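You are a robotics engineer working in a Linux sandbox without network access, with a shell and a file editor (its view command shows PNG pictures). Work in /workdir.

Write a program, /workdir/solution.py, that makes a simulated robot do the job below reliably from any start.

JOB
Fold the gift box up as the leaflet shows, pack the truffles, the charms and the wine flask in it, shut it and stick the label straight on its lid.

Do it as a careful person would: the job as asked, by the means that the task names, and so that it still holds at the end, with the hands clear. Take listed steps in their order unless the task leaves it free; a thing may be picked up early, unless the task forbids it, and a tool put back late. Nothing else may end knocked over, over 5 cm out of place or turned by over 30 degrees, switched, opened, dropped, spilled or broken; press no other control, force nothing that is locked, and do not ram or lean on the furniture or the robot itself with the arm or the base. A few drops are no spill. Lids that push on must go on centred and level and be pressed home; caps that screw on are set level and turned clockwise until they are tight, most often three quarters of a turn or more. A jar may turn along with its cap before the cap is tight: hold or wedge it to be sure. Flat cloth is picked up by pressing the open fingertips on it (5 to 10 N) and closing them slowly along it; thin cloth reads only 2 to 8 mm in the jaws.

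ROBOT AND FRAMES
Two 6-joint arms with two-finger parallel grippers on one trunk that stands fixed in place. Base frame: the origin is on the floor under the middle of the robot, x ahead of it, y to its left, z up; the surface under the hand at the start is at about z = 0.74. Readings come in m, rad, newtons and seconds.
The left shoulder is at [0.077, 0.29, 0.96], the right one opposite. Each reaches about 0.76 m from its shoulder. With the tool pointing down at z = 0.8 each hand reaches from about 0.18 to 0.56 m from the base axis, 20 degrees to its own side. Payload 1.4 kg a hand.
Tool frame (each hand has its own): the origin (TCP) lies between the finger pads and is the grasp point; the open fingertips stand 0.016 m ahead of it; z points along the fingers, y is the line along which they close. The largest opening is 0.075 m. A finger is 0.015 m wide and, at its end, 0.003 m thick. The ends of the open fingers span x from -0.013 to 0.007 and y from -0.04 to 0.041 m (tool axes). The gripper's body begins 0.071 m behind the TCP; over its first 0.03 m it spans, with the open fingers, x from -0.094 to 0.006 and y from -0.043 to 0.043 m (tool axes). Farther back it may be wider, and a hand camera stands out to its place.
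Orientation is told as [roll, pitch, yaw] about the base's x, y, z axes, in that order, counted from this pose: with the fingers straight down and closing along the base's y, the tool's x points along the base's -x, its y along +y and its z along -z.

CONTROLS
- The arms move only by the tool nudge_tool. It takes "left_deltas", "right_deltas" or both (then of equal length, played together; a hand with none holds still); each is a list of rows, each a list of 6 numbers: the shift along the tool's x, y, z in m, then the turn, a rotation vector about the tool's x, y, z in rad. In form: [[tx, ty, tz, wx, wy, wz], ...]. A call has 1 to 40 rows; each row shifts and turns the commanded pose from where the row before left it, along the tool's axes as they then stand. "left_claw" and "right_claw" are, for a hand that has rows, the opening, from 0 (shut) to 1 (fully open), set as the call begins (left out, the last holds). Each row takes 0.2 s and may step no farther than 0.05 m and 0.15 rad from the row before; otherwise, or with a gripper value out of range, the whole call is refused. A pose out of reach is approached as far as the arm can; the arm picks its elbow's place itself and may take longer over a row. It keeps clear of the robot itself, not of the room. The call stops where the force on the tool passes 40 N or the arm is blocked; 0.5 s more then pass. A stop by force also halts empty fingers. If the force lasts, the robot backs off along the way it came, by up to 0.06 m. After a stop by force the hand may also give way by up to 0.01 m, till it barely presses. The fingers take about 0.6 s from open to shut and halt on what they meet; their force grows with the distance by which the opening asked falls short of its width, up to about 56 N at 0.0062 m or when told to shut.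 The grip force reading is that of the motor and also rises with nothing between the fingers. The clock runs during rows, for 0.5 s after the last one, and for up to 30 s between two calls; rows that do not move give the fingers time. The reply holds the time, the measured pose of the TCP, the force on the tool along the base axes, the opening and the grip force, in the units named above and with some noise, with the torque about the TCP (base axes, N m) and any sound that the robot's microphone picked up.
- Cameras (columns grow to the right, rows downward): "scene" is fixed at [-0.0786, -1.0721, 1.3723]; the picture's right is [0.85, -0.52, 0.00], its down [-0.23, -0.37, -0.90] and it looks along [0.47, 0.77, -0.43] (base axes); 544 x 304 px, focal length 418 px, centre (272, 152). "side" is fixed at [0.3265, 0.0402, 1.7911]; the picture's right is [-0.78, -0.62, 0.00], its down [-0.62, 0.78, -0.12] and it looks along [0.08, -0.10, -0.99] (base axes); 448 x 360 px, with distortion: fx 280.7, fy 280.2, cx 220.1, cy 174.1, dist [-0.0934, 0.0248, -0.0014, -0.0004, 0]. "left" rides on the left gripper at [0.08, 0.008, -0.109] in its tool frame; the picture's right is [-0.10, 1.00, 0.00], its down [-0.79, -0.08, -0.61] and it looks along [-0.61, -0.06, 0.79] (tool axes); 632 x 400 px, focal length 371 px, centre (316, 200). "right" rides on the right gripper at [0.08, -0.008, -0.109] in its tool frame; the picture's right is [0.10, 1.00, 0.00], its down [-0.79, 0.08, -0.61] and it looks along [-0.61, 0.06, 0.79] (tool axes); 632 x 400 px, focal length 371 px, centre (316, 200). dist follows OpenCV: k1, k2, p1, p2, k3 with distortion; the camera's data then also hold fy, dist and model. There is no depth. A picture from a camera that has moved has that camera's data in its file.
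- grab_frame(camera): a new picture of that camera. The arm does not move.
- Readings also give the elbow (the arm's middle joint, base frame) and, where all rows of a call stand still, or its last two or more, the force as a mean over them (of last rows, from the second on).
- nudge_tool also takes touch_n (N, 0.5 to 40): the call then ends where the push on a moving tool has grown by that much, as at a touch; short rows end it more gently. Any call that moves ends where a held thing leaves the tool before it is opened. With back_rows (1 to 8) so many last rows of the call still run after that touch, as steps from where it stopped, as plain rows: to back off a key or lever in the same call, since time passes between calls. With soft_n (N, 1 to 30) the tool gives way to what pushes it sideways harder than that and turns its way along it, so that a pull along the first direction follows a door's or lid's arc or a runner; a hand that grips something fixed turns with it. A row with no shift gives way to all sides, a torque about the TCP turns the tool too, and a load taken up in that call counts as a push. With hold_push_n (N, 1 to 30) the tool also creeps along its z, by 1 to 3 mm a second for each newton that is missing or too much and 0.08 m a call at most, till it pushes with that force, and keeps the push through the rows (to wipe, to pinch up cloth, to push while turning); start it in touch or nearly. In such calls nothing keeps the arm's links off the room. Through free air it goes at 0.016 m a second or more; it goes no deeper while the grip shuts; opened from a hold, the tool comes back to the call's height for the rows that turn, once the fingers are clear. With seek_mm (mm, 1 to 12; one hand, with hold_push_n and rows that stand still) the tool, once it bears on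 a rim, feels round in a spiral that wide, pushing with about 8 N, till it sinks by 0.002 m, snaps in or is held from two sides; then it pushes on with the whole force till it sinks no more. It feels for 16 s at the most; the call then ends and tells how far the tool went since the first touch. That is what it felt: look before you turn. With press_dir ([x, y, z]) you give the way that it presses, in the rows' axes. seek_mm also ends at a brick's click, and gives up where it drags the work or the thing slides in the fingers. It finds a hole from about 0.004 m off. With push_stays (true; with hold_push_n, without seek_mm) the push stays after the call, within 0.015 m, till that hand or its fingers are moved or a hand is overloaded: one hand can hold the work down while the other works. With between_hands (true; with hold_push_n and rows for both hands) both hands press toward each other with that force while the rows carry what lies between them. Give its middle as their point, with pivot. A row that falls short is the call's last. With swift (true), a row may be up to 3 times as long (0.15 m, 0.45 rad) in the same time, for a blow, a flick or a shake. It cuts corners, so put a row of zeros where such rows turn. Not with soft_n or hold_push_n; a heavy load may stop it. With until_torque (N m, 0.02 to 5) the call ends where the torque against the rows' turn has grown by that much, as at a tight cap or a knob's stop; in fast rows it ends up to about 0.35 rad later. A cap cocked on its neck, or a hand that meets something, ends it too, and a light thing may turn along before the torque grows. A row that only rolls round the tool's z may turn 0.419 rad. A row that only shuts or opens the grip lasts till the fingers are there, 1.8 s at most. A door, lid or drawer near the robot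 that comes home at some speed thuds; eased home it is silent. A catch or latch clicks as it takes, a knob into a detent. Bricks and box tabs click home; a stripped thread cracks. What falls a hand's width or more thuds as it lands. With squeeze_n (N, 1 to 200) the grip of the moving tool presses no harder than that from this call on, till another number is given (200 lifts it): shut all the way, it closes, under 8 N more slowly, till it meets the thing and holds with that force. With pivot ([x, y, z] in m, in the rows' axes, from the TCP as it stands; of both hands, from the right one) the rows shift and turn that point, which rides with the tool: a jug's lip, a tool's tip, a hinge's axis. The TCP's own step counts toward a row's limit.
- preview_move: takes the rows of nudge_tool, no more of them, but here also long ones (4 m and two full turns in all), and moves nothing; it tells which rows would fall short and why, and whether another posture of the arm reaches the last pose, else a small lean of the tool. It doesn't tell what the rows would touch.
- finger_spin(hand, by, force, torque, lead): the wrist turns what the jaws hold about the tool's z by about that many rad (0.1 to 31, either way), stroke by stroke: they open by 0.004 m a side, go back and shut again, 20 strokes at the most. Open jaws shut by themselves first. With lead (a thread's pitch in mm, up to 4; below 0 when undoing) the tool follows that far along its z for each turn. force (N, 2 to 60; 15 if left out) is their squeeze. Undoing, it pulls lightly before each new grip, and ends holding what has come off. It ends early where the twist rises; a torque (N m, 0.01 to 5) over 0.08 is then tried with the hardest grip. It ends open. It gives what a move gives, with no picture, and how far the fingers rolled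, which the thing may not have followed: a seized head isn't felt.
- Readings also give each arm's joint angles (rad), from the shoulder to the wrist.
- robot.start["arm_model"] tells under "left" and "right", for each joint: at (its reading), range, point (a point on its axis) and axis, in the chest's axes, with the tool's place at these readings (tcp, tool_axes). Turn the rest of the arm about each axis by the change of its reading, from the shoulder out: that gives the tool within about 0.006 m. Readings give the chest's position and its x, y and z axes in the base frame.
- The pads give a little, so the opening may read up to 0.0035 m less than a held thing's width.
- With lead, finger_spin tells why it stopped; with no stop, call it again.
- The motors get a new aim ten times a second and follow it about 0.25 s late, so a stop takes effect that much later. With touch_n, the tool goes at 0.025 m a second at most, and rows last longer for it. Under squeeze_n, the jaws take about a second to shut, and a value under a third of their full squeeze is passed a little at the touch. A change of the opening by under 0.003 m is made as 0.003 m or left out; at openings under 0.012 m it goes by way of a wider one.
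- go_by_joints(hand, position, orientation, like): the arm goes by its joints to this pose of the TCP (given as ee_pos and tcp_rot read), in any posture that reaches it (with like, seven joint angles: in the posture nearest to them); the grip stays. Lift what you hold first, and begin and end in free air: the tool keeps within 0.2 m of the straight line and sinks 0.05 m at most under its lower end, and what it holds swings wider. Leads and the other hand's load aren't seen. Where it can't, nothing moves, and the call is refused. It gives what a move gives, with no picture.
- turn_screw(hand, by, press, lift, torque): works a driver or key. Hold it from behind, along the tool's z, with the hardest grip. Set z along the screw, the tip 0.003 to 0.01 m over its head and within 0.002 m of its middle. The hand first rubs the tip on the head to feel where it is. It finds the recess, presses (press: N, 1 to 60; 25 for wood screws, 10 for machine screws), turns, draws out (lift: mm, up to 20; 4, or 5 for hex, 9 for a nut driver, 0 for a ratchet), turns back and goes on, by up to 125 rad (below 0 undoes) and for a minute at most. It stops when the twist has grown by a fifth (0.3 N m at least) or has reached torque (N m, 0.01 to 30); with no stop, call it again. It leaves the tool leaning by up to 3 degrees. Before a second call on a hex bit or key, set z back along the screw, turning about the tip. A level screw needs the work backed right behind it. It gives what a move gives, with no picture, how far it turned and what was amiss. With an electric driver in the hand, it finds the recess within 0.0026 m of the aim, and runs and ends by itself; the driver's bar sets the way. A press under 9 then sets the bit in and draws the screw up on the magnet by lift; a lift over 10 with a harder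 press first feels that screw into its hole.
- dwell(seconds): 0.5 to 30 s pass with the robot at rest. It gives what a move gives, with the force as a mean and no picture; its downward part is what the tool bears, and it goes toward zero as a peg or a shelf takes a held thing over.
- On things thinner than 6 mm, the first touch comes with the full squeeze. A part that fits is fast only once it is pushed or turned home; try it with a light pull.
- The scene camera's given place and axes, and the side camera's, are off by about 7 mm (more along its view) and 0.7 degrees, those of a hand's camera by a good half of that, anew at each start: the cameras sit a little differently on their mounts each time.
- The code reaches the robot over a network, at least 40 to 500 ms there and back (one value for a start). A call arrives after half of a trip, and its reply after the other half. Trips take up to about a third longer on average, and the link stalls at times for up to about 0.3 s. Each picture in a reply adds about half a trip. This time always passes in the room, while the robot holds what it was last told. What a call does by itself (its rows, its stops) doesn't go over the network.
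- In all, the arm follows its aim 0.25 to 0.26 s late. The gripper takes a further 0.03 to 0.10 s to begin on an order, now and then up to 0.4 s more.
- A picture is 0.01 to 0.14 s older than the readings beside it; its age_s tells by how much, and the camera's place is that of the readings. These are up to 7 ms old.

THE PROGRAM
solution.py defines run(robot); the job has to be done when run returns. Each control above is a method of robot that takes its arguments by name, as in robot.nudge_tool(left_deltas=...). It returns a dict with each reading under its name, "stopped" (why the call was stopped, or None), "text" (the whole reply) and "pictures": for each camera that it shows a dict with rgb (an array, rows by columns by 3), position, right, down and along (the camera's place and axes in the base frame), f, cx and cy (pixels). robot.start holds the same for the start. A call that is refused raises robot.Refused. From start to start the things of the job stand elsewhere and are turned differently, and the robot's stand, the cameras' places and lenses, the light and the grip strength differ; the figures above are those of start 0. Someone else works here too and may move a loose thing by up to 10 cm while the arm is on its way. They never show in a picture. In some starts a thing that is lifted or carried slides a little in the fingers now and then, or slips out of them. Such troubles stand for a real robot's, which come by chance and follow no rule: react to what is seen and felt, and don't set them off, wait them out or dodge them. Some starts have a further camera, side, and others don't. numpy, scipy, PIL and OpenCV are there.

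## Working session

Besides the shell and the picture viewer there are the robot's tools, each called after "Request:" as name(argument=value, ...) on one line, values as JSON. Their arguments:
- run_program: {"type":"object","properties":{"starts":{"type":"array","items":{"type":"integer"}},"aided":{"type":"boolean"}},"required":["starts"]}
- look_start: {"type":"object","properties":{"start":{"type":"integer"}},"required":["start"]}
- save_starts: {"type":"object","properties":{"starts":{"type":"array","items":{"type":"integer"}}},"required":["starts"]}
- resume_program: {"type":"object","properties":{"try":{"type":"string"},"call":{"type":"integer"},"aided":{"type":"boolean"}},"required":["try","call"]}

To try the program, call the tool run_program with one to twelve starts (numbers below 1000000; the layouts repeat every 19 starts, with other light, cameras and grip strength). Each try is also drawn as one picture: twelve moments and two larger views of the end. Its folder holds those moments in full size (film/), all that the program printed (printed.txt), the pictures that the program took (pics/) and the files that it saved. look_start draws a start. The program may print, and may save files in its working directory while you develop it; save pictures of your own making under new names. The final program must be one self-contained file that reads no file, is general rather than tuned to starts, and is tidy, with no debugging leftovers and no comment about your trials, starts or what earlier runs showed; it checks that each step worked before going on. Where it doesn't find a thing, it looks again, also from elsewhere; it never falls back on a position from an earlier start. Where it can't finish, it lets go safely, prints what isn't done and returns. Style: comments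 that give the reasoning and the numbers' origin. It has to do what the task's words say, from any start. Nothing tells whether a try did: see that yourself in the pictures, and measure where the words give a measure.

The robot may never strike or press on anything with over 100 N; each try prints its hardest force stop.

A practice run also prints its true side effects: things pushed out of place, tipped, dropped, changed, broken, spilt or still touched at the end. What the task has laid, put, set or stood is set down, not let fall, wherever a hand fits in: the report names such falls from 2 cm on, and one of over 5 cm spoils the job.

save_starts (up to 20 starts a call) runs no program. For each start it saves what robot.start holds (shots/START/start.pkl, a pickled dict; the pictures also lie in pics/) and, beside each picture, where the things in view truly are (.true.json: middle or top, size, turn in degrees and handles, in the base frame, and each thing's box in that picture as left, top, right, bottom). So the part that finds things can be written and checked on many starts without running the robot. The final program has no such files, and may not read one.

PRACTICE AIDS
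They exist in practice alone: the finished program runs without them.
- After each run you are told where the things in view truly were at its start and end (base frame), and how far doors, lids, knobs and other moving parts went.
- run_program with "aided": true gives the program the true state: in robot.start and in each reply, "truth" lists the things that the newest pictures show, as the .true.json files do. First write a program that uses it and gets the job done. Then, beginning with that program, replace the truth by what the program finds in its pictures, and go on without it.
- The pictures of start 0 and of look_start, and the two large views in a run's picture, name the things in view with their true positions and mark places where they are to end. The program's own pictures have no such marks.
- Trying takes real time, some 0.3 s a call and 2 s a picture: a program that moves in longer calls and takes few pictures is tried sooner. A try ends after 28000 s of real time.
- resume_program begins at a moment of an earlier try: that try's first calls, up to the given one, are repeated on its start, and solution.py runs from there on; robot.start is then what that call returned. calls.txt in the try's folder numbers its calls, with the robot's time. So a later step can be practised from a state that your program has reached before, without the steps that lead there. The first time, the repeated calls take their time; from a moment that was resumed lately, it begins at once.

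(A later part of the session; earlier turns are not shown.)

```bash
cd /workdir && cat src/e_fold.py
```

```text
# ---------------------------------------------------------------- folding floor and walls

# The creases are stiff, and spring back by half of their turn or by some 60 degrees,
# whichever is less. So each is bent well past its place, with the box held against it.

def on_panel(name, angles, X, Y, gap=0.0):
    """A point of the flat blank, `gap` outside the folded panel, and the panel's inward normal."""
    T = panel_poses(angles)[name]
    return apply(T, (X, Y, -gap)), T[:3, 2]


def front_grip(s, out=30, Y=62, z=28, tilt=0):
    """The jaws on the front wall; the wrist leans `out` to leave room for the other arm."""
    R = expm([0, np.radians(tilt), 0]) @ attitude(-90 * s, 0, out * s)
    return Way(R, (-56.5 + z * sind(tilt), Y * s, z * cosd(tilt)), step=15)


def wall_grip(s):
    """The jaws deep on a rolled side wall, near its front end and so clear of the lid."""
    return Way(attitude(0, -8, 0), (-26, 90 * s, 10), step=15)


LOOSE = {"back": 9, "lid": 4}           # how far they stray, till the side walls hold them


class Folder(Worker):
    """Folds the blank into an open box."""

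    def attempt(self, what, step, *arguments, tries=3):
        """Runs a step, which checks its own result, till it has worked."""
        for _ in range(tries):
            try:
                return step(*arguments)
            except Trouble as trouble:
                why = trouble
                for s in NAME:
                    if s in self.holds:
                        self.hold(s, 8)
                    elif self.arm[s].way.p[2] < TABLE_Z + 160:
                        self.withdraw(s)
        raise Trouble("%s: %s" % (what, why))

    def check(self, side, crease, expected, least, creases=None, spot=NEAR):
        """Looks whether a crease has stayed bent."""
        self.box.angles[crease] = expected
        views = self.look(side, {crease: 7, **(creases or {})}, spot)
        self.box.measure(views, crease, np.arange(-100, 31, 5))
        if self.box.angles[crease] < least:
            raise Trouble("the crease has not stayed bent")

    # ------------------------------------------------------------ holding the box

    def take(self, side, way, approach, opening, push):
        self.go(side, approach + [way], opening)
        self.go(side, [way.but(rest=3)], 0)
        self.holds[side] = self.box.frame, way
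        self.hold(side, push)

    def hold(self, side, push):
        """Presses the held box on the table, where friction keeps it in place."""
        self.go(side, [self.holds[side][1].but(force=(0, 0, -push), rest=1)])

    def take_front(self, side, way, push):
        self.take(side, way, [way.but((-5, 15 * side, 35), 65, step=40), way.but(back=50)], 28, push)

    def take_wall(self, side, push):
        way = wall_grip(side)
        self.take(side, way, [way.but(back=85, step=40, rest=2)], 34, push)

    def let_go(self, side):
        way = self.holds[side][1]
        self.hold(side, 0)
        self.go(side, [way.but(rest=2), way.but(back=(95 - way.p[2]) / -way.R[2, 2])], 27)
        del self.holds[side]

    def carry(self, side, preferred, work, push):
        """Slides the held box to a place that suits `work`, near `preferred` = (x, y, yaw)."""
        place, (frame, way) = self.find_place(preferred, work), self.holds[side]
        beside = (0, -150 * side, 0)
        if np.linalg.norm(apply(place, beside) - apply(self.box.frame, beside)) > 30:
            self.park(-side)
        self.holds[side] = place @ inv(self.box.frame) @ frame, way
        self.box.frame = place
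        self.go(side, [way.but((0, 0, 2)), way.but(force=(0, 0, -push), rest=2)])

    # ------------------------------------------------------------ the front and back walls

    def make_room(self, s):
        """Pushes the blank away from the robot, if the shelf bars hand s from its front edge.

        Gives whether it had to.
        """

        def barred(frame, spare):
            # The hand's hulls are 16 mm too generous on this side.
            way = Way(attitude(-90 * s, -17), (-134, 48 * s, 0), (0, -20 * s, 16))
            return self.arm[s].shortfall([way], frame, 0, 40) > 16 - spare

        start, yaw = self.box.frame, yaw_of(self.box.frame)
        if not barred(start, 3):
            return False
        # Askew, the blank is shorter from front to back.
        for turned in yaw - s * np.arange(0, 30, 3):
            goals = [planar(start[0, 3] + dx, start[1, 3], turned) for dx in range(0, 160, 4)]
            goal = next((goal for goal in goals if not barred(goal, 8)), start)
            if apply(goal, self.box.outline["tuck"])[:, 0].max() < self.room[1]:
                break
        # A fingertip in each of two opposite corners between ear and flap steers it fully.

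        def corner(h, gap, z, squeeze=0.0, step=40):
            inward = np.array([h * s, -h, 0])
            return Way(attitude(-90 * h, 4), (-61.5 * h * s, 147 * h, z) - gap * inward,
                       force=squeeze * inward - (0, 0, 2.5 * (z == 0)), step=step)

        self.both({h: [corner(h, 14, 110), corner(h, 14, 20)] for h in NAME}, {h: 0 for h in NAME})
        for h in NAME:
            self.touch(h, corner(h, 0, 0).R, corner(h, 14, 0).p[:2], force=7)
        paths = {h: [corner(h, 14, 0).within(start), corner(h, 0, 0, 3, 5).within(start)] for h in NAME}
        for t in np.linspace(0, 1, 7)[1:]:
            frame = planar(*((1 - t) * start + t * goal)[:2, 3], (1 - t) * yaw + t * yaw_of(goal))
            for h in NAME:
                paths[h].append(corner(h, 0, 0, 3, 8).within(frame))
        self.both(paths, frame=BASE)
        self.box.frame = goal
        self.both({h: [corner(h, 0, 0, 3).but(rest=3), corner(h, 6, 1, step=5), corner(h, 10, 15, step=7),
                       corner(h, 14, 110)] for h in NAME})
        return True

    def lift_front(self):
        """Raises the front wall off the table and takes it in the jaws; gives that hand.

        Nothing fits under the flat card. So one hand pins the floor while a fingertip of the
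        other bears on the wall's cut edge and lifts it by friction, till it slips off near
        30 degrees. The wall then stays high enough for the fingertip to get under it.
        """
        for k in range(3):
            s = LEFT if yaw_of(self.box.frame) < 0 else RIGHT
            self.park(-s)
            self.look(s, {"front": 5}, (-60, 150, 110))
            if k:       # the last push fell short, so the leaflet may be in the way
                self.room[1] = apply(self.box.frame, self.box.outline["tuck"])[:, 0].max()
            if not self.make_room(s):
                break
        lean, pad, Y = attitude(50 * s, 11, -37 * s), (0, -20 * s, 16), 48 * s

        def pin(push, against=0.0):
            return Way(lean, (-3, 12 * s, 1.5), lowest(lean), (-against, 0, -push))

        def beside(tilt, X, z, force=(0, 0, 0), step=40):
            return Way(attitude(-90 * s, -tilt), (X, Y, z), pad, force, step)

        def lifting(angle, tilt, push, up=0.0, under=0.0):
            X = -56.5 - 71 * cosd(angle) + under * np.tan(np.radians(tilt))
            return beside(tilt, X, 71 * sind(angle) - under, (push, 0, up))

        self.both({-s: [pin(0).but((3, -82 * s, 120)), pin(0).but((0, 0, 18))],
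                   s: [beside(4, -136, 100).but((0, 40 * s, 0)), beside(4, -136, 20)]}, {-s: 0, s: 40})
        self.touch(-s, lean, pin(0).p[:2], 1.5, lowest(lean))
        self.both({-s: [pin(21)], s: [beside(4, -135, 15)]})
        self.touch(s, attitude(-90 * s, -4), (-135, Y), 0, pad, 7)
        self.go(s, [beside(4, -135, 0, (0, 0, -4)), beside(4, -125, 0, (3, 0, -4), 4).but(rest=1)])
        # The crease takes up to 4.5 N at the edge, and the friction there is 0.5: hence 9 N.
        self.both({s: [beside(4, -127.5, 0, (push, 0, -3)) for push in (4.5, 6, 7.5, 9)],
                   -s: [pin(21, against) for against in (2.3, 3.5, 4.7, 5.9)]})
        self.go(s, [lifting(angle, 4 + angle / 3, 9, min(angle / 4, 2)) for angle in range(3, 28, 3)])
        self.both({s: [lifting(27, 15, 4), lifting(24, 16, 0, 0, -3), beside(17, -134, 25),
                       beside(17, -134, 4, step=9)], -s: [pin(17, 3), pin(17)]})
        self.touch(s, attitude(-90 * s, -17), (-133, Y), 0, pad, 6)
        self.both({s: [lifting(4, 17, push, 0, 4) for push in (1, 3, 5, 6)],
                   -s: [pin(17, against) for against in (1, 2, 3, 4)]})
        self.go(s, [lifting(angle, 17, 6, 2, 4) for angle in (8, 12, 17, 22, 27)])
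        self.both({s: [lifting(angle, 18, push, 1, under) for angle, push, under in
                       ((33, 5.5, 4), (40, 5, 5), (47, 4, 8), (54, 3.5, 13), (62, 3, 22))],
                   -s: [pin(17, against) for against in (4, 3, 3, 2, 2)]})
        way = front_grip(s, tilt=-18)
        self.both({s: [way.but(step=8, rest=1)], -s: [pin(12)]}, {s: 20})
        self.go(s, [way.but(rest=3)], 0)
        self.go(-s, [pin(0), pin(0).but((13, -82 * s, 100))])
        self.holds[s] = self.box.frame, way
        try:
            self.check(-s, "front", 72, 50)
        except Trouble:
            self.let_go(s)
            raise
        return s

    def flip(self):
        """Creases the back wall, which is too stiff to lift by friction with the lid on it.

        The left hand pins it, and the right swings the floor up and over it by the front wall.
        """
        lean = attitude(-90, 20, 40)
        pin = Way(lean, (112, 82, 1.5), lowest(lean))

        def swung(angle, inward, onward):
            radial, tangent = np.array([-cosd(angle), 0, sind(angle)]), np.array([sind(angle), 0, cosd(angle)])
            way = front_grip(RIGHT, z=27, tilt=min(angle / 3 - 5, 8))
            return way.but((113, 0, 1) + 113 * radial, force=onward * tangent - inward * radial, step=12)

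        self.go(LEFT, [pin.but((5, 48, 90)), pin.but((0, 0, 14))], 0)
        self.touch(LEFT, lean, pin.p[:2], 1.5, pin.point)
        self.go(LEFT, [pin.but(force=(0, 0, -19))])
        # The two creases take 5 N at the front wall. The inward force keeps the hinge on the table.
        self.go(RIGHT, [swung(angle, min(angle / 7, 10), min(3 + angle / 16, 7.5)) for angle in range(6, 103, 6)])
        for onward in (7.5, 10, 12.5, 15):
            self.go(RIGHT, [swung(102, 10, onward).but(rest=3)])
            if apply(inv(self.frame(RIGHT)) @ self.arm[RIGHT].true(), TIP)[0] > swung(102, 0, 0).p[0]:
                break
        # From here on the floor presses the crease on the table, and the pin is in its way.
        self.go(RIGHT, [swung(105, 14, 7)])
        self.go(LEFT, [pin.but((38, 58, 70)), Way(attitude(-45, -10, 20), (130, 270, 190), pin.point)])
        self.go(RIGHT, [swung(angle, 14 - (angle - 110) / 5, 5) for angle in range(110, 147, 6)])
        self.wait(5)
        self.go(RIGHT, [swung(angle, 3 * (angle > 60), -1) for angle in range(130, -1, -10)])
        self.hold(RIGHT, 10)
        self.box.angles["lid"] = 3
        self.check(LEFT, "back", 62, 45, LOOSE)

    # ------------------------------------------------------------ the ears

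    def fold_back_ear(self, s, top):
        """Pushes the ear round from behind."""
        ear, rest = ("back ear", s), self.box.angles["back"]

        def at(wall, angle, yaw, lean_x, lean_y, push=0.0, gap=4):
            p, normal = on_panel(ear, {"back": wall if s == LEFT else min(wall, rest + 4), ear: angle}, 83, 128 * s, gap)
            return Way(attitude(yaw * s, lean_x, lean_y * s), p, force=push * normal, step=7)

        # The hand lies low, so that its body passes under the lid's wing.
        behind = at(rest, 0, 10, 0, 55, gap=17)
        self.go(s, [behind.but((-10, 80 * s, 70), step=40), behind.but((0, 30 * s, 16), step=20), behind], 0)
        # Till the left side wall holds it, the push draws the back wall up as well.
        self.go(s, [at(rest + 10, 0, 10, 0, 56, 1), at(90, 0, 12, -3, 57, 2), at(90, 30, 25, -12, 54, 3),
                    at(90, 60, 42, -21, 47, 2), at(90, 90, 55, -26, 40, 2), at(88, 115, 60, -28, 38, 2),
                    at(84, top, 60, -29, 37, 2)])
        self.wait(3)
        clear = at(90, 85, 55, -26, 40, gap=12)
        self.go(s, [at(88, 110, 60, -28, 38), clear, clear.but((-10, 70 * s, 70), step=20)])
        self.check(s, ear, top - 62, 55, LOOSE)

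    def fold_front_ear(self, s):
        ear = "front ear", s

        def at(angle, yaw, lean_x, lean_y, push=0.0, gap=4):
            p, normal = on_panel(ear, {"front": min(self.box.angles["front"] + 3, 90), ear: angle}, -98.5, 126 * s, gap)
            return Way(attitude(yaw * s, lean_x, lean_y * s), p, force=push * normal, step=8)

        before = at(0, -70, -10, 25, gap=15)
        self.go(s, [before.but((0, 50 * s, 90), step=40), before.but(step=15)], 0)
        self.go(s, [at(0, -70, -10, 25, 2), at(22, -65, -12, 25, 3), at(45, -60, -14, 25, 3),
                    at(68, -55, -12, 27, 2), at(90, -50, -10, 30, 2), at(115, -50, -8, 33, 2),
                    at(144, -50, -8, 38, 2)])
        self.wait(3)
        clear = at(85, -50, -10, 30, gap=12)
        self.go(s, [at(110, -50, -8, 33), clear, clear.but((0, 50 * s, 80), step=20)])
        self.check(s, ear, 80, 55, LOOSE)

    # ------------------------------------------------------------ the side walls

    def raise_flap(self, s):
        """The holding hand tips the box, so that the other can fork the flap and crease it."""
        grip = self.holds[-s][1]
        lift = (1, 0, 16) if s == LEFT else (0, 0, 1)

        def fork(Y, z, lean=48, force=(0, 0, 0), step=12):
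            return Way(attitude(0, 0, lean * s), (-15, Y * s, z), (0, 32.5 * s, 16), force, step)

        def at(angle, radius, lean, push=0.0):
            return fork(93.4 + radius * cosd(angle) + 1.5 * sind(angle),
                        1.5 + radius * sind(angle) - 1.5 * cosd(angle), lean,
                        (0, -s * push * sind(angle), push * cosd(angle)))

        self.both({-s: [grip.but(lift).within(about((0, -93 * s, 0), (4.8 * s, 0, 0)))],
                   s: [fork(255, 90, step=40)]}, {s: 65})
        self.go(s, [fork(254, 12, step=25), fork(220, 11, step=8)])
        self.both({-s: [grip.but((0, 0, 2)), grip.but(force=(0, 0, -10))],
                   s: [at(7, 125, 48), at(12, 122, 48, 0.5)]})
        # The fork moves in toward the crease: pushed at its end, the flap would bend at the next one.
        self.go(s, [at(20, 112, 48, 1), at(30, 102, 48, 2), at(45, 97, 45, 2), at(60, 95, 38, 2),
                    at(78, 95, 30, 2)])
        self.wait(3)
        self.go(s, [at(55, 97, 40), at(35, 105, 48), at(25, 135, 48), at(22, 165, 48), at(45, 200, 40)])
        self.box.angles.update({("top", s): 4, ("inner", s): 3})
        self.check(s, ("outer", s), 26, 14, {**LOOSE, ("top", s): 7}, FAR)

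    def roll_wall(self, s):
        """Stands the outer wall up, and turns the inner wall over it into the box."""
        angles = self.box.angles
        end = on_panel(("inner", s), angles, 0, 240 * s)[0]
        under = min(22, np.degrees(np.arctan2(end[2], abs(end[1]) - 93.4)) - 8)

        def stick(angle, radius, lean, push=0.0):
            normal = np.array([0, -s * sind(angle), cosd(angle)])
            p = (-36, s * (93.4 + radius * cosd(angle)), 1.5 + radius * sind(angle))
            return Way(attitude(0, -7, lean * s), p - 5 * normal, force=push * normal, step=12)

        def over(angle, radius, lean, push=3.0):
            normal = np.array([0, -s * sind(angle), cosd(angle)])
            p = (-36, s * (90 + radius * cosd(angle)), 72 + radius * sind(angle))
            return Way(attitude(0, -7, lean * s), p - 3 * normal, (0, -39 * s, 16), push * normal, 10)

        self.go(s, [stick(45, 200, 40).but(step=40), stick(under - 2, 170, 40), stick(under, 128, 40)], 0)
        self.go(s, [stick(45, 126, 40, 1), stick(60, 124, 36, 1.5), stick(75, 122, 28, 1.5),
                    stick(90, 120, 22, 2), over(100, 50, 20, 0).but((0, 2 * s, 0))])
        # Opened, the inner finger goes on with the flap while the outer one stays outside the box.
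        self.go(s, [over(100, 50, 20, 0).but(rest=2)], OPENING)
        self.go(s, [over(110, 45, 20), over(130, 42, 18), over(150, 42, 15), over(170, 42, 12),
                    over(190, 48, 8), over(210, 54, 4)])

    def pinch_wall(self, s):
        """Presses the two layers together, which also grips the ears between them."""
        grip = wall_grip(s).but((0, 0, 28))
        for width in (55, 40, 25):
            self.go(s, [grip.but((0, s * min(5 - width / 2, 0), 0), rest=1)], width)
        self.go(s, [grip.but((0, -2 * s, 0), rest=3)], 0)
        self.holds[s] = self.box.frame, grip
        self.box.angles.update({(name, s): 90 for name in ("outer", "top", "inner", "front ear", "back ear")})
        self.hold(s, 6)

    def right_back_wall(self):
        """Takes the folded right ear and presses it down, which draws the back wall upright.

        The left hand eases its pinch so far that the other ear can slide.
        """
        ear, rest = ("back ear", RIGHT), self.box.angles["back"]

        def at(wall, push=0.0):
            T = panel_poses({"back": wall, ear: min(self.box.angles[ear], 88)})[ear]
            flat = attitude(90, 0, -43)
            R = np.array([[0, 1, 0], [0, 0, 1], [1, 0, 0]]) @ np.eye(3)
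            z = np.array([-cosd(44), sind(44), 0])
            x = np.array([-sind(44), -cosd(44), 0])
            return Way(T[:3, :3] @ np.c_[x, np.cross(z, x), z], apply(T, (90, -128, 1.3)), force=(0, 0, -push), step=5)

        way = at(rest)
        self.go(RIGHT, [way.but((0, -40, 30), 70, step=40), way.but(back=55, step=15), way.but(step=12)], 30)
        self.go(RIGHT, [way.but(rest=3)], 0)
        self.holds[RIGHT] = self.box.frame, way
        self.go(LEFT, [self.holds[LEFT][1].but(rest=4)], 0, squeeze_n=18)
        for wall in np.linspace(rest, 90, 5):
            self.go(RIGHT, [at(wall, 14).but(rest=1)])
        self.holds[RIGHT] = self.holds[RIGHT][0], at(90)
        self.hold(RIGHT, 18)
        self.box.angles["back"] = 89

    def lock_wall(self, s):
        """Slides down the pinched wall, till the tabs click into the floor."""
        (frame, high), grip, clicks = self.holds[s], wall_grip(s), self.clicks
        for _ in range(2):
            self.go(s, [high.but(rest=3)], 0, squeeze_n=18)
            self.go(s, [grip.but(force=(0, 0, -20), step=4, rest=1)])
            self.go(s, [grip.but(rest=2)], 0, squeeze_n=200)
            self.holds[s] = frame, grip
            if self.clicks > clicks:
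                return
            raise Trouble("the %s wall's tabs don't click home" % NAME[s])

    def seat_wall(self, s):
        """Presses the wall's top down on the ears, which sets the front and back walls square."""
        R = wall_grip(s).R
        above = Way(R, (-30, 89 * s, 92), lowest(R))
        self.go(s, [above.but(rest=1), above.but((8, -2 * s, -10), rest=1)], 0)
        self.go(s, [above.but((8, -2 * s, -17), force=(0, 0, -18), step=3, rest=3), above.but(step=8)])

    # ------------------------------------------------------------ in the leaflet's order

    def raise_walls(self):
        s = self.attempt("raising the front wall", self.lift_front)

        def work(job):
            job.holds[s] = job.holds[s][0], front_grip(s)
            job.hold(s, 6)
            job.box.angles["front"] = 90
            job.look(-s, {"front": 3})
            if s == LEFT:
                job.take_front(RIGHT, front_grip(RIGHT), 6)
                job.let_go(LEFT)
                job.look(LEFT, {"front": 3})
            job.attempt("raising the back wall", job.flip)

        self.holds[s] = self.holds[s][0], front_grip(s, tilt=-4)
        self.carry(s, (310, -20, 0), work, 0)
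        work(self)

    def fold_left_ears(self):
        def work(job):
            job.look(LEFT, LOOSE)
            job.attempt("folding an ear", job.fold_back_ear, LEFT, 138)
            job.attempt("folding an ear", job.fold_front_ear, LEFT)
            job.attempt("raising the left wall", job.raise_flap, LEFT)

        self.carry(RIGHT, (330, -10, 0), work, 8)
        work(self)

    def fold_left_side(self):
        def work(job):
            job.holds[RIGHT] = job.holds[RIGHT][0], front_grip(RIGHT, tilt=-2)
            job.hold(RIGHT, 12)
            job.look(LEFT, {**LOOSE, "front": 3, ("outer", LEFT): 4})
            job.roll_wall(LEFT)
            job.pinch_wall(LEFT)
            job.let_go(RIGHT)
            job.look(RIGHT, {**LOOSE, "front": 5})
            job.attempt("folding an ear", job.fold_back_ear, RIGHT, 146)
            job.right_back_wall()
            job.lock_wall(LEFT)
            job.let_go(RIGHT)

        self.carry(RIGHT, (345, 0, 3), work, 8)
        work(self)

    def fold_right_side(self):
        def work(job):
            job.look(RIGHT, {"front": 3, "back": 3, "lid": 4})
            job.attempt("folding an ear", job.fold_front_ear, RIGHT)
            job.attempt("raising the right wall", job.raise_flap, RIGHT)
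            job.roll_wall(RIGHT)
            job.pinch_wall(RIGHT)
            job.lock_wall(RIGHT)
            for s in NAME:
                job.hold(-s, 8)
                job.let_go(s)
                job.seat_wall(s)
                if s == LEFT:
                    job.take_wall(s, 8)
            job.box.angles.update(front=89, back=89, lid=0)

        self.carry(LEFT, (330, 50, 0), work, 8)
        work(self)
        self.park(RIGHT)
```

```bash
cd /workdir && cat src/f_pack.py src/g_run.py
```

```text
# ---------------------------------------------------------------- packing, shutting, labelling

LID_TOP = 71.5
LABEL_PLACE = pose(None, (0, -18, LID_TOP))     # on the leaflet it lies right of the lid's middle
LABEL_ON_FEEDER = pose(None, (-43, 0, 75))      # it overhangs toward the robot
# The way from the tray into the box leads round the lid's wing.
PACK_ROUTE = [Way(attitude(-90), p, step=30)
              for p in ((10, 200, 105), (-25, 150, 105), (-15, 60, 105), (0, 0, 105))]


def on_tuck(lid, tuck):
    """The motions of the tuck flap and of the lid, from their flat places."""
    poses = panel_poses({"back": 89, "lid": lid, "tuck": tuck})
    return poses["tuck"], poses["lid"]


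def label_ways(R):
    """The outermost of the waypoints by which the label is peeled off or laid on."""
    return [Way(R, p) for p in ((-66, 0, 40), (-52, 0, 0), (-22, 0, 0), (20, 0, 90))]


class Job(Folder):
    """Packs, shuts and labels the folded box."""

    def __init__(self, robot):
        super().__init__(robot)
        self.goods = make_goods()
        self.label = Thing.block((80, 70), white, (0, 0.2))
        self.stack = 3.0                # height of the floor, or of the goods on it

    # ------------------------------------------------------------ the goods

    def item_grip(self, item):
        """The frame in which to take one of the goods, either way round, and the grip in it."""
        first = 180 * (abs(yaw_of(item.frame)) > 90)
        for lean, turn in itertools.product((0, 6, 12, 18, 25, -6, -12), (0, 180)):
            # Leaning across the item, the jaws turn it square to them as they shut.
            grip = Way(attitude(-90, -lean * cosd(turn)), (0, 0, 8), step=12)
            frame = item.frame @ pose(turn_z(first + turn))
            if self.arm[LEFT].reaches([grip, grip.but((0, 0, 100))], frame):
                return frame, grip
        raise Trouble("it is out of reach")

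    def find_item(self, item):
        """Finds one of the goods, on the tray or off it, and ends with the open hand over it."""
        for x, y in ((0, 0), (0, -130), (-100, 0), (100, 0), (0, 100)):
            centre = self.tray.frame[:3, 3] + (x, y, 0)
            self.aim(LEFT, attitude(-80), centre, 340)
            view = self.view(LEFT)
            view.hide(self.box.hulls(), 3)
            item.frame = planar(*centre[:2], 0)
            if item.search([view], 180, 180, 12, 15) < 0.3:
                continue
            for height in (100, 34):
                item.search([view], 16, 12, 4)
                item.fit([view], (8, 6), reaches=(10, 6, 4, 3))
                spot = apply(inv(self.tray.frame), item.frame[:3, 3])
                item.frame[2, 3] = TABLE_Z - 5 * (abs(spot[0]) > 135 or abs(spot[1]) > 75)
                frame, grip = self.item_grip(item)
                self.go(LEFT, [grip.but((0, (height - 34) / 2, height), step=40, rest=SETTLE)], frame=frame)
                view = self.view(LEFT)
            if item.search([view], 20, 12, 4) > 0.2 and item.fit([view], (8, 6), reaches=(14, 10, 6, 4, 3)) > 0.5:
                self.adopt(LEFT, view)
                return item.frame @ pose(turn_z(180 * ((frame[:3, 0] @ item.frame[:3, 0]) < 0))), grip
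        raise Trouble("it isn't found")

    def pack_item(self, name, Y):
        """Lays one of the goods on those that are in the box, lengthwise, with its middle at Y."""
        item, down = self.goods[name], attitude(-90)
        self.look(LEFT, {"lid": 3})
        frame, grip = self.find_item(item)
        self.go(LEFT, [grip.but(rest=1)], frame=frame)
        self.go(LEFT, [grip.but(rest=5)], 0, frame, squeeze_n=30)
        try:
            self.check_grip()
            self.go(LEFT, [grip.but((0, 0, 12), step=6), grip.but((0, 0, 92), step=25)], frame=frame)
            self.check_grip()
            self.go(LEFT, PACK_ROUTE[:-1] + [Way(down, (-5, Y, 100), rest=3)])
            self.check_grip()
        except Trouble:
            self.go(LEFT, [self.arm[LEFT].way.but(rest=2)], OPENING, BASE, squeeze_n=200)
            raise
        laid = Way(down, (0, Y, self.stack + 3), step=4)
        self.go(LEFT, [laid.but((0, 0, 9), step=20), laid.but(force=(0, 0, -4), rest=1)])
        self.go(LEFT, [laid.but((0, 0, 1), rest=2)], 58, squeeze_n=200)
        self.go(LEFT, [Way(down, (0, Y, 70), step=20), Way(down, (-8, Y, 100), step=20), PACK_ROUTE[1]])
        self.stack += item.heights[1] - 5

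    def check_grip(self):
        if not 38 < self.arm[LEFT].width < 56:      # the goods are 46 to 50 mm wide
            raise Trouble("it isn't in the jaws")

    def pack(self):
        def work(job):
            job.let_go(LEFT)
            job.go(LEFT, PACK_ROUTE + [PACK_ROUTE[-1].but((0, 0, -100))])

        # Turned to the left, the upright lid is out of the way of the left wrist.
        self.carry(LEFT, (358, 0, 27), work, 5)
        self.let_go(LEFT)
        self.go(LEFT, [Way(wall_grip(LEFT).R, (-62, 90, 105)), Way(attitude(-90), (-62, 130, 105))])
        # The first lies to the left, as the fingers widen to the right; the others leave room
        # for a finger beside the left wall.
        for name, Y in zip(self.goods, (10, 0, -4)):
            self.attempt("packing the " + name, self.pack_item, name, Y, tries=4)

    # ------------------------------------------------------------ the lid

    def fold_wing(self, s):
        wing = "wing", s

        def at(angle, yaw, lean_x, lean_y, push=0.0, gap=4):
            # The push first swings the lid forward a little.
            p, normal = on_panel(wing, {"back": 89, "lid": 2.7 * push * cosd(angle), wing: angle},
                                 188, 130 * s, gap)
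            return Way(attitude(yaw * s, lean_x, lean_y * s), p, force=push * normal, step=9)

        behind = at(0, 10, 0, 45, gap=16)
        self.go(s, [behind.but((-20, 75 * s, 20), step=40), behind.but((0, 45 * s, 12), step=20), behind], 0)
        self.go(s, [at(0, 10, 0, 45, 1), at(30, 25, -7, 43, 3), at(60, 42, -15, 40, 3), at(90, 55, -24, 36, 3),
                    at(120, 60, -32, 34, 3), at(148, 60, -38, 34, 3)])
        self.wait(3)
        clear = at(85, 55, -24, 36, gap=14)
        self.go(s, [at(120, 60, -32, 34), clear, clear.but((-20, 60 * s, 20), step=20)])
        self.check(s, wing, 86, 70, {"lid": 4})

    def fold_tuck(self):
        """Takes the tuck flap from the side and twists it, with the lid drawn back against that."""

        def pinch(lid, tuck, push=0.0):
            T, lid_pose = on_tuck(lid, tuck)
            z, x = np.array([-sind(68), -cosd(68), 0]), np.array([-cosd(68), sind(68), 0])
            return Way(T[:3, :3] @ np.c_[x, np.cross(z, x), z], apply(T, (265, 40, 1.5)),
                       force=-push * lid_pose[:3, 2], step=14)

        lid, tuck = self.box.angles.get("lid", 0), self.box.angles.get("tuck", 0)
        grip = pinch(lid - 2, tuck + 12)
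        self.go(LEFT, [grip.but((-50, 90, -20), 50, step=40), grip.but(back=50), grip], 50)
        self.go(LEFT, [grip.but(rest=3)], 0)
        self.go(LEFT, [pinch(-42 * t, 12 + 82 * t, 4.5) for t in (0.33, 0.67, 1)])
        self.wait(1)
        self.go(LEFT, [pinch(-12, 48)])
        self.go(LEFT, [pinch(-12, 48).but(rest=2), pinch(-16, 48).but(back=52),
                       pinch(-16, 48).but((-50, 100, -30), 52, step=40)], 40)
        self.box.angles["lid"] = -12
        self.check(LEFT, "tuck", 48, 30, {"lid": 6})

    def close_lid(self):
        """One finger keeps the tuck flap in past the front wall, while the other brings the lid down."""

        def near(lid, tuck, width, push=0.0, gap=0.0, tilt=0):
            T = on_tuck(lid, tuck)[0]
            return Way(expm([0, np.radians(tilt), 0]) @ attitude(-90, 0, 22), apply(T, (281.5, 25, -0.5 - gap)),
                       (5.5, -width / 2, 16), push * T[:3, 2], 10)

        def far(lid, tilt, push=0.0, gap=0.0):
            T = on_tuck(lid, 0)[1]
            return Way(expm([0, np.radians(tilt), 0]) @ attitude(-90, 0, 22), apply(T, (191, 25, -0.5 - gap)),
                       (5.5, 31, 16), (0, 0, -push), 7)

        lid, tuck = self.box.angles["lid"], self.box.angles["tuck"]
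        above = near(lid, tuck, 55, gap=30)
        self.go(LEFT, [above.but((-30, 140, 20), step=40), above.but((0, 0, 18), step=40), above,
                       near(lid, tuck, 55, gap=8)], 55)
        self.go(LEFT, [near(max(lid, l), max(tuck, t), 55, push) for l, t, push in
                       ((-9, 55, 1), (-3, 70, 2), (2, 85, 3), (3, 100, 3.5), (3, 112, 3.5))])
        self.go(LEFT, [near(max(lid, l), 116, 47, tilt=min(0, 31 - l)).but(force=(-0.5, 0, -4.5), rest=2 * (l == 5))
                       for l in (5, 15, 30, 45, 55, 62, 68)], 47)
        self.go(LEFT, [far(70, -15, 4), far(72, 0, 5).but(rest=1), far(78, 3, 5), far(84, 3, 6), far(89, 3, 7),
                       far(91, 3, 10)], 62)
        self.wait(2)
        self.go(LEFT, [far(90, 3, gap=6), far(90, 3, gap=15), far(90, 3, gap=70).but(step=20)])
        self.box.angles.update({"tuck": 90, ("wing", LEFT): 90, ("wing", RIGHT): 90})
        self.check(LEFT, "lid", 90, 85)

    def shut(self):
        def work(job):
            job.look(RIGHT, {"lid": 3})
            job.attempt("folding a wing", job.fold_wing, RIGHT)
            job.take_front(RIGHT, front_grip(RIGHT, 42, 46, 48), 14)
            job.let_go(LEFT)
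            job.go(LEFT, [Way(wall_grip(LEFT).R, (-62, 110, 110))])
            job.look(LEFT, {"lid": 3})
            job.attempt("folding a wing", job.fold_wing, LEFT)
            job.attempt("folding the tuck flap", job.fold_tuck)
            job.let_go(RIGHT)
            job.park(RIGHT)
            job.look(LEFT, {"lid": 4, "tuck": 6})
            job.attempt("shutting the lid", job.close_lid)

        def work_and_label(job):        # the shut box can't be gripped to move it again
            work(job)
            job.go(RIGHT, [way.within(LABEL_PLACE) for way in label_ways(R)])

        self.label.frame = self.feeder.frame @ LABEL_ON_FEEDER
        R = self.label_attitude(0.02)
        self.look(LEFT, {"lid": 3})
        self.go(LEFT, [Way(attitude(-90), (-62, 130, 105)), Way(wall_grip(LEFT).R, (-62, 90, 105))])
        self.take_wall(LEFT, 8)
        self.carry(LEFT, (345, 0, 8), work_and_label, 14)
        work(self)

    # ------------------------------------------------------------ the label

    def find_label(self):
        for k in range(4):
            self.aim(RIGHT, attitude(0), apply(self.feeder.frame, (-20, 0, 75)), 230 + 40 * k)
            view = self.view(RIGHT, screened=False)
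            self.feeder.search([view, self.view(None, screened=False)], 110, 24)
            self.feeder.fit([view], (15, 8))
            self.label.frame = self.feeder.frame @ LABEL_ON_FEEDER
            self.label.search([view], 12, 6, 3)
            if self.label.fit([view], (6, 4), reaches=(10, 6, 4, 3, 3)) > 0.6:
                return self.adopt(RIGHT, view)
        raise Trouble("the label isn't found")

    def label_attitude(self, box_weight):
        """The flattest attitude in which the right hand can take the label, and lay it."""
        best, frames = np.inf, (self.label.frame, self.box.frame @ LABEL_PLACE)
        for pitch, heading, roll in itertools.product((52, 58, 64, 70), (0, 12, -12, 24, -24), (1, -1)):
            z, x = turn_z(heading)[:, 0], -roll * turn_z(heading)[:, 1]
            R = expm([0, np.radians(pitch), 0]) @ np.c_[x, np.cross(z, x), z]
            short = [self.arm[RIGHT].shortfall(label_ways(R), frame, 4, 36) for frame in frames]
            cost = short[0] + box_weight * short[1] + (pitch + abs(heading)) / 20
            if cost < best:
                best, choice = cost, R
                self.lab = np.round(short).tolist(), pitch, heading, roll
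        return choice

    def peel_label(self, R):
        """Lifts the overhanging end with the lower finger, shuts on it, and peels the label off."""

        def lower(X, z, width):
            return Way(R, (X, 0, z), (0, -np.sign(R[2, 1]) * width / 2, 16), step=4)

        self.go(RIGHT, [Way(R, (-55, 0, 45), rest=SETTLE)], 36, self.label.frame)
        view = self.view(RIGHT, screened=False)
        if self.label.fit([view], (3, 2), reaches=(14, 10, 6, 4, 3, 3)) < 0.6:
            raise Trouble("the label has been moved")
        self.adopt(RIGHT, view)
        frame = self.label.frame
        self.go(RIGHT, [Way(R, (-46, 0, 6), step=15), lower(-52, -10, 36).but(step=8), lower(-38, -10, 36),
                        lower(-34, -3, 36), lower(-30, 1, 36), lower(-24, 5, 18).but(rest=1)], frame=frame)
        # Shut on at once, the label would stand on edge between the pads.
        self.go(RIGHT, [lower(-24, 5, 18).but(rest=3), lower(-23, 5, 0).but(rest=1)], 18, frame)
        self.go(RIGHT, [lower(-23, 5, 0).but(rest=4)], 0, frame)
        self.go(RIGHT, [Way(R, (z / 2 - 25, 0, z), step=4) for z in (18, 32, 48, 65, 90)], frame=frame)
        self.view(RIGHT, screened=False)

    def lay_label(self, R):
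        """Sets the far edge down first, and rolls the label on along the path of peeling."""
        frame = self.box.frame @ LABEL_PLACE
        lower = (0, -np.sign(R[2, 1]) * 7, 16)
        self.go(RIGHT, [Way(R, (4, -100, 85), step=30), Way(R, (0, 0, 62), step=20, rest=SETTLE)], frame=frame)
        self.view(RIGHT)
        self.go(RIGHT, [Way(R, (0.53 * z - 26, 0, z), step=4, rest=1) for z in (50, 44, 34, 20, 6)], frame=frame)
        self.go(RIGHT, [Way(R, (-26, 0, 4), lower, step=3, rest=2), Way(R, (-56, 0, 6), lower, step=5),
                        Way(R, (-66, 0, 40), lower, step=12)], 14, frame)

    def press_label(self):
        """Dabs the label down all over; rubbing would drag the light box along."""
        R = attitude(45, -15)
        self.go(RIGHT, [Way(R, (30, 0, 25), lowest(R))], 0, self.label.frame)
        for X, Y in itertools.product((28, 0, -32), (0, -24, 24)):
            above = Way(R, (X, Y, 8), lowest(R), step=14)
            self.go(RIGHT, [above, above.but((0, 0, -8), force=(0, 0, -7), step=4, rest=2), above.but(step=5)],
                    frame=self.label.frame)
        self.go(RIGHT, [Way(R, (-30, -30, 80), lowest(R))], frame=self.label.frame)

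    def stick_label(self):
        self.park(LEFT)
        self.look(RIGHT)
        self.find_label()
        R = self.label_attitude(1)
        self.peel_label(R)
        self.lay_label(R)
        self.label.frame = self.box.frame @ LABEL_PLACE
        self.press_label()
        self.aim(RIGHT, attitude(45), self.label.frame[:3, 3], 220)
        self.view(RIGHT)

    def prepare(self):
        self.calibrate()
        self.survey()

    def steps(self):
        return [("finding the things", self.prepare),
                ("raising the front and back walls", self.raise_walls),
                ("folding the ears in", self.fold_left_ears),
                ("folding the left side wall", self.fold_left_side),
                ("folding the right side wall", self.fold_right_side),
                ("packing the goods", self.pack),
                ("shutting the box", self.shut),
                ("sticking the label on", self.stick_label)]

    def stand_back(self):
        """Lets go of the box where it stands, and takes both hands away."""
        for s in NAME:
            try:
                self.arm[s].rebase(self.arm[s].told)
                if s in self.holds:
                    self.go(s, [self.arm[s].way.but(rest=3)], max(28, self.arm[s].width), BASE)
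                    del self.holds[s]
                if self.arm[s].way.p[2] < TABLE_Z + 160:
                    self.withdraw(s)
                self.park(s)
            except (Trouble, self.robot.Refused):
                print("The %s hand could not be taken away." % NAME[s])


def run(robot):
    job = Job(robot)
    steps = job.steps()
    for k, (_, step) in enumerate(steps):
        try:
            step()
        except (Trouble, robot.Refused) as trouble:
            print("Stopped (%s). Not done: %s." % (trouble, ", ".join(what for what, _ in steps[k:])))
            break
    job.stand_back()
```

```bash
cd /workdir && cat src/x_dev.py dev/j3.py tools/l.sh tools/mk.sh
```

```text
import pickle,sys,io,time
np.set_printoptions(precision=1,floatmode='fixed',suppress=True,linewidth=170)
LOG=open('dbg.txt','w')
def dbg(*a): print(*a,file=LOG,flush=True)
SHORT={'front wall':('F','front'),'back wall':('B','back'),'lid':('L','lid'),'tuck flap':('T','tuck')}
for s_ in NAME:
    for n_,k_,p_ in(('front ear','fe','front ear'),('back ear','be','back ear'),('outer wall','o','outer'),('wall top','t','top'),('inner wall','i','inner'),('lid wing','w','wing')): SHORT[NAME[s_]+' '+n_]=(NAME[s_][0]+k_,(p_,s_))
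CODE={v[1]:v[0] for v in SHORT.values()}
def xyy(T): return np.array([T[0,3],T[1,3],yaw_of(T)])
def tframe(t,z=TABLE_Z): return planar(t['centre'][0]*1e3,t['centre'][1]*1e3,(t['yaw']+270)%360-180,z)
class _P(pickle.Pickler):
    def persistent_id(s,o):
        if (isinstance(o,type) or type(o).__name__=='function') and globals().get(getattr(o,'__name__',None)) is o: return o.__name__
def dump(o,f): _P(open(f,'wb')).dump(o)
def undump(f,G=None):
    class U(pickle.Unpickler):
        def persistent_load(s,n): return (G or globals())[n]
    return U(open(f,'rb')).load()
def jpg(p): return dict(p,rgb=cv2.imencode('.png',np.asarray(p['rgb']))[1])
class Hooks:
    base=0;nview=0;keep=True
    def init_dev(s): s.truth={};s.note(s.robot.start)
    def note(s,r):
        for t in r.get('truth') or []: s.truth[t['name']]=dict(t,seen=r.get('time_s'))
        s.now=r.get('time_s') or getattr(s,'now',0)
    def tang(s): return {SHORT[n[9:]][1]:t['now'] for n,t in s.truth.items() if n[9:] in SHORT}
    def ttext(s):
        old={SHORT[n[9:]][1] for n,t in s.truth.items() if n[9:] in SHORT and (t['seen'] or 0)<s.now-.01};o=['%s%s%.0f'%(CODE[k],'=~'[k in old],v) for k,v in s.tang().items() if abs(v)>1.9];t=s.truth.get('gift box')
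        return ' '.join(sorted(o))+(' box(%.0f %.0f y%.0f t%.0f)'%(*xyy(tframe(t)),t['tilt']) if t else '')
    def call(s,tool,**k):
        r=super().call(tool,**k);s.reply=r;s.note(r)
        ex=[l for l in r['text'].split('\n') if l and not l.startswith(('left_','right_','chest','time_s','left joints','right joints','stops so far'))]
        if ex and tool!='grab_frame': dbg('   !!',' '.join(ex)[:200])
        return r
    def view(s,side,picture=None,doubt=None,screened=True):
        name=NAME.get(side,'scene')
        if not picture: r=s.robot.grab_frame(camera=name);s.note(r);picture=r['pictures'][name]
        if s.keep: s.nview+=1;dump(dict(side=side,pic=jpg(picture),state=s.state(),tag=getattr(s,'stage','')),'view%03d.pkl'%s.nview)
        return super().view(side,picture,doubt,screened)
    def state(s): return {k:v for k,v in s.__dict__.items() if k not in('robot','reply','watch','split')}
    def save(s,name):
        dump(s.state(),name+'.pkl');dbg('SAVED',name,'call',s.base+s.robot._n-1,'t=%.0f'%s.now)

def sh(a):
    return ' '.join('LR'[x<0] if x in(1,-1) and isinstance(x,int) else x if isinstance(x,str) else CODE.get(x,'') if isinstance(x,tuple) and isinstance(x[0],str) else '' for x in a if not isinstance(x,(dict,np.ndarray,Way,Thing,list)) and not callable(x))
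def traced(name):
    def f(s,*a,**k):
        if 'both' in s.__dict__: return getattr(super(Dev,s),name)(*a,**k)
        old=getattr(s,'stage','');s.stage=name;c=s.base+s.robot._n-1
        if s.keep: dump(s.state(),'c%d.pkl'%c)
        try: r=getattr(super(Dev,s),name)(*a,**k)
        except Trouble as t: dbg('%.0f c%d'%(s.now,c),name,sh(a),'TROUBLE',t,'|',s.ttext());raise
        finally: s.stage=old
        if name not in s.quiet: dbg('%.0f c%d'%(s.now,c),name,sh(a),'|',s.ttext())
        return r
    return f
class Dev(Hooks,Job):
    quiet=()
    def __init__(s,robot,state=None,base=0):
        if state:
            s.__dict__.update(undump('/workdir/runs/'+state+'.pkl'));s.robot=robot;s.base=base;s.note(robot.start)
        else: Job.__init__(s,robot);s.init_dev()
    def err(s,thing,name,mod=360,turn=0):
        t=s.truth.get(name)
        if not t: return ''
        e=xyy(thing.frame)-xyy(tframe(t));e[2]=(e[2]+turn+mod/2)%mod-mod/2;return '%s e(%.1f %.1f y%.1f)'%(name[-5:],*e)
    def aerr(s):
        T=s.tang();return ' '.join('%s%+.0f'%(CODE[k],s.box.angles.get(k,0)-v) for k,v in T.items() if abs(s.box.angles.get(k,0)-v)>2.5)
    def look(s,side,*a,**k):
        r=super().look(side,*a,**k);dbg('    look','LR'[side<0],'v%d q%.2f'%(s.nview-1,getattr(s,'q_',0)),s.err(s.box,'gift box')[5:],s.aerr(),'sh',s.arm[side].shift);return r
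    watch=()
    split=()
    def play(s,paths,*a,**k):
        if s.stage in s.split and len(paths)==1 and len(next(iter(paths.values())))>1:
            (h,W),=paths.items()
            for w in W:
                r=s.play({h:[w]},*a,**k)
                if r: break
            return r
        r=super().play(paths,*a,**k)
        if s.stage in s.watch:
            o=[]
            for h in paths:
                A=s.arm[h];F=inv(s.frame(h));o.append('%s %s>%s F%s w%.0f'%('LR'[h<0],apply(F,A.way.p).round().astype(int),apply(F@A.true(),A.way.point).round().astype(int),A.felt.round().astype(int),A.width))
            dbg('      c%d'%(s.base+s.robot._n-1),*o,'|',s.ttext())
        return r
    stage=''
    def settle(s,side,way,frame,opening=None):
        a=s.arm[side];s.go(side,[way.but(rest=SETTLE)],opening,frame);d=np.linalg.norm(a.read[:3,3]-a.told[:3,3])
        if d>2.5: dbg('    settle off %.1f'%d)
        if d>4: a.rebase(a.read)
    def match(s,views,*a):
        r=super().match(views,*a);s.q_=np.concatenate([s.box.edges(v,3)[4] for v in views]).mean() if hasattr(views[0],'T') else 1
        if not r: dbg('    nomatch v%d %.2f'%(s.nview-1,s.q_))
        return r
    def calibrate(s):
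        super().calibrate();dbg('%.0f cal'%s.now,s.err(s.box,'gift box'),*[np.degrees(a.offsets) for a in s.arm.values()])
    def survey(s):
        super().survey();dbg('%.0f survey'%s.now,s.err(s.tray,'gift tray',180),s.err(s.feeder,'label feeder',90))
    def find_item(s,item):
        r=super().find_item(item);n=[k for k,v in s.goods.items() if v is item][0];dbg('    item v%d'%s.nview,s.err(item,n,180,90*(n=='wine flask')),'sh',s.arm[1].shift);return r
    def find_label(s):
        super().find_label();dbg('    label v%d'%s.nview,s.err(s.label,'label',180),'sh',s.arm[-1].shift)
    def main(s,first=0,last=99):
        for k,(what,step) in list(enumerate(s.steps()))[first:last+1]:
            try: step()
            except (Trouble,s.robot.Refused) as t: print('STOP',what,t);dbg('STOP',what,t);return False
            s.save('s%d'%(k+1))
        if last>=99: s.stand_back()
        dbg('END',s.ttext(),*[(n,t['centre'],t['yaw'],t['tilt']) for n,t in s.truth.items() if n in('truffles','charms','wine flask','label')]);return True
for n_ in 'make_room lift_front flip fold_back_ear fold_front_ear raise_flap pinch_wall right_back_wall roll_wall lock_wall seat_wall carry pack_item fold_wing fold_tuck close_lid peel_label lay_label press_label'.split(): setattr(Dev,n_,traced(n_))

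def run(robot):
    g=robot.g=Dev(robot,'084_start7/s1',35);g.watch=('flip','clamp_walls','roll_wall','lock_wall')
    g.main(1)
#!/bin/sh
# l.sh [width] [run]
cd /workdir; d=$(ls -d runs/${2}*|tail -1); echo $d
sed -E 's/ [a-zA-Z]+~-?[0-9]+//g; s/ [lr](fe|be|o|t|i)=(8[6-9]|9[0-4])\b//g; s/\[ +/[/g; s/  +/ /g; s/ t0\)/)/; s/; the commanded pose.*//' $d/dbg.txt | cut -c1-${1:-170}; grep -A30 Traceback $d/printed.txt | tail -5
#!/bin/sh
# mk.sh experiment.py  -> solution.py
cd /workdir; cat src/[a-w]_*.py src/x_dev.py "$@" > solution.py; python3 -m py_compile solution.py
```

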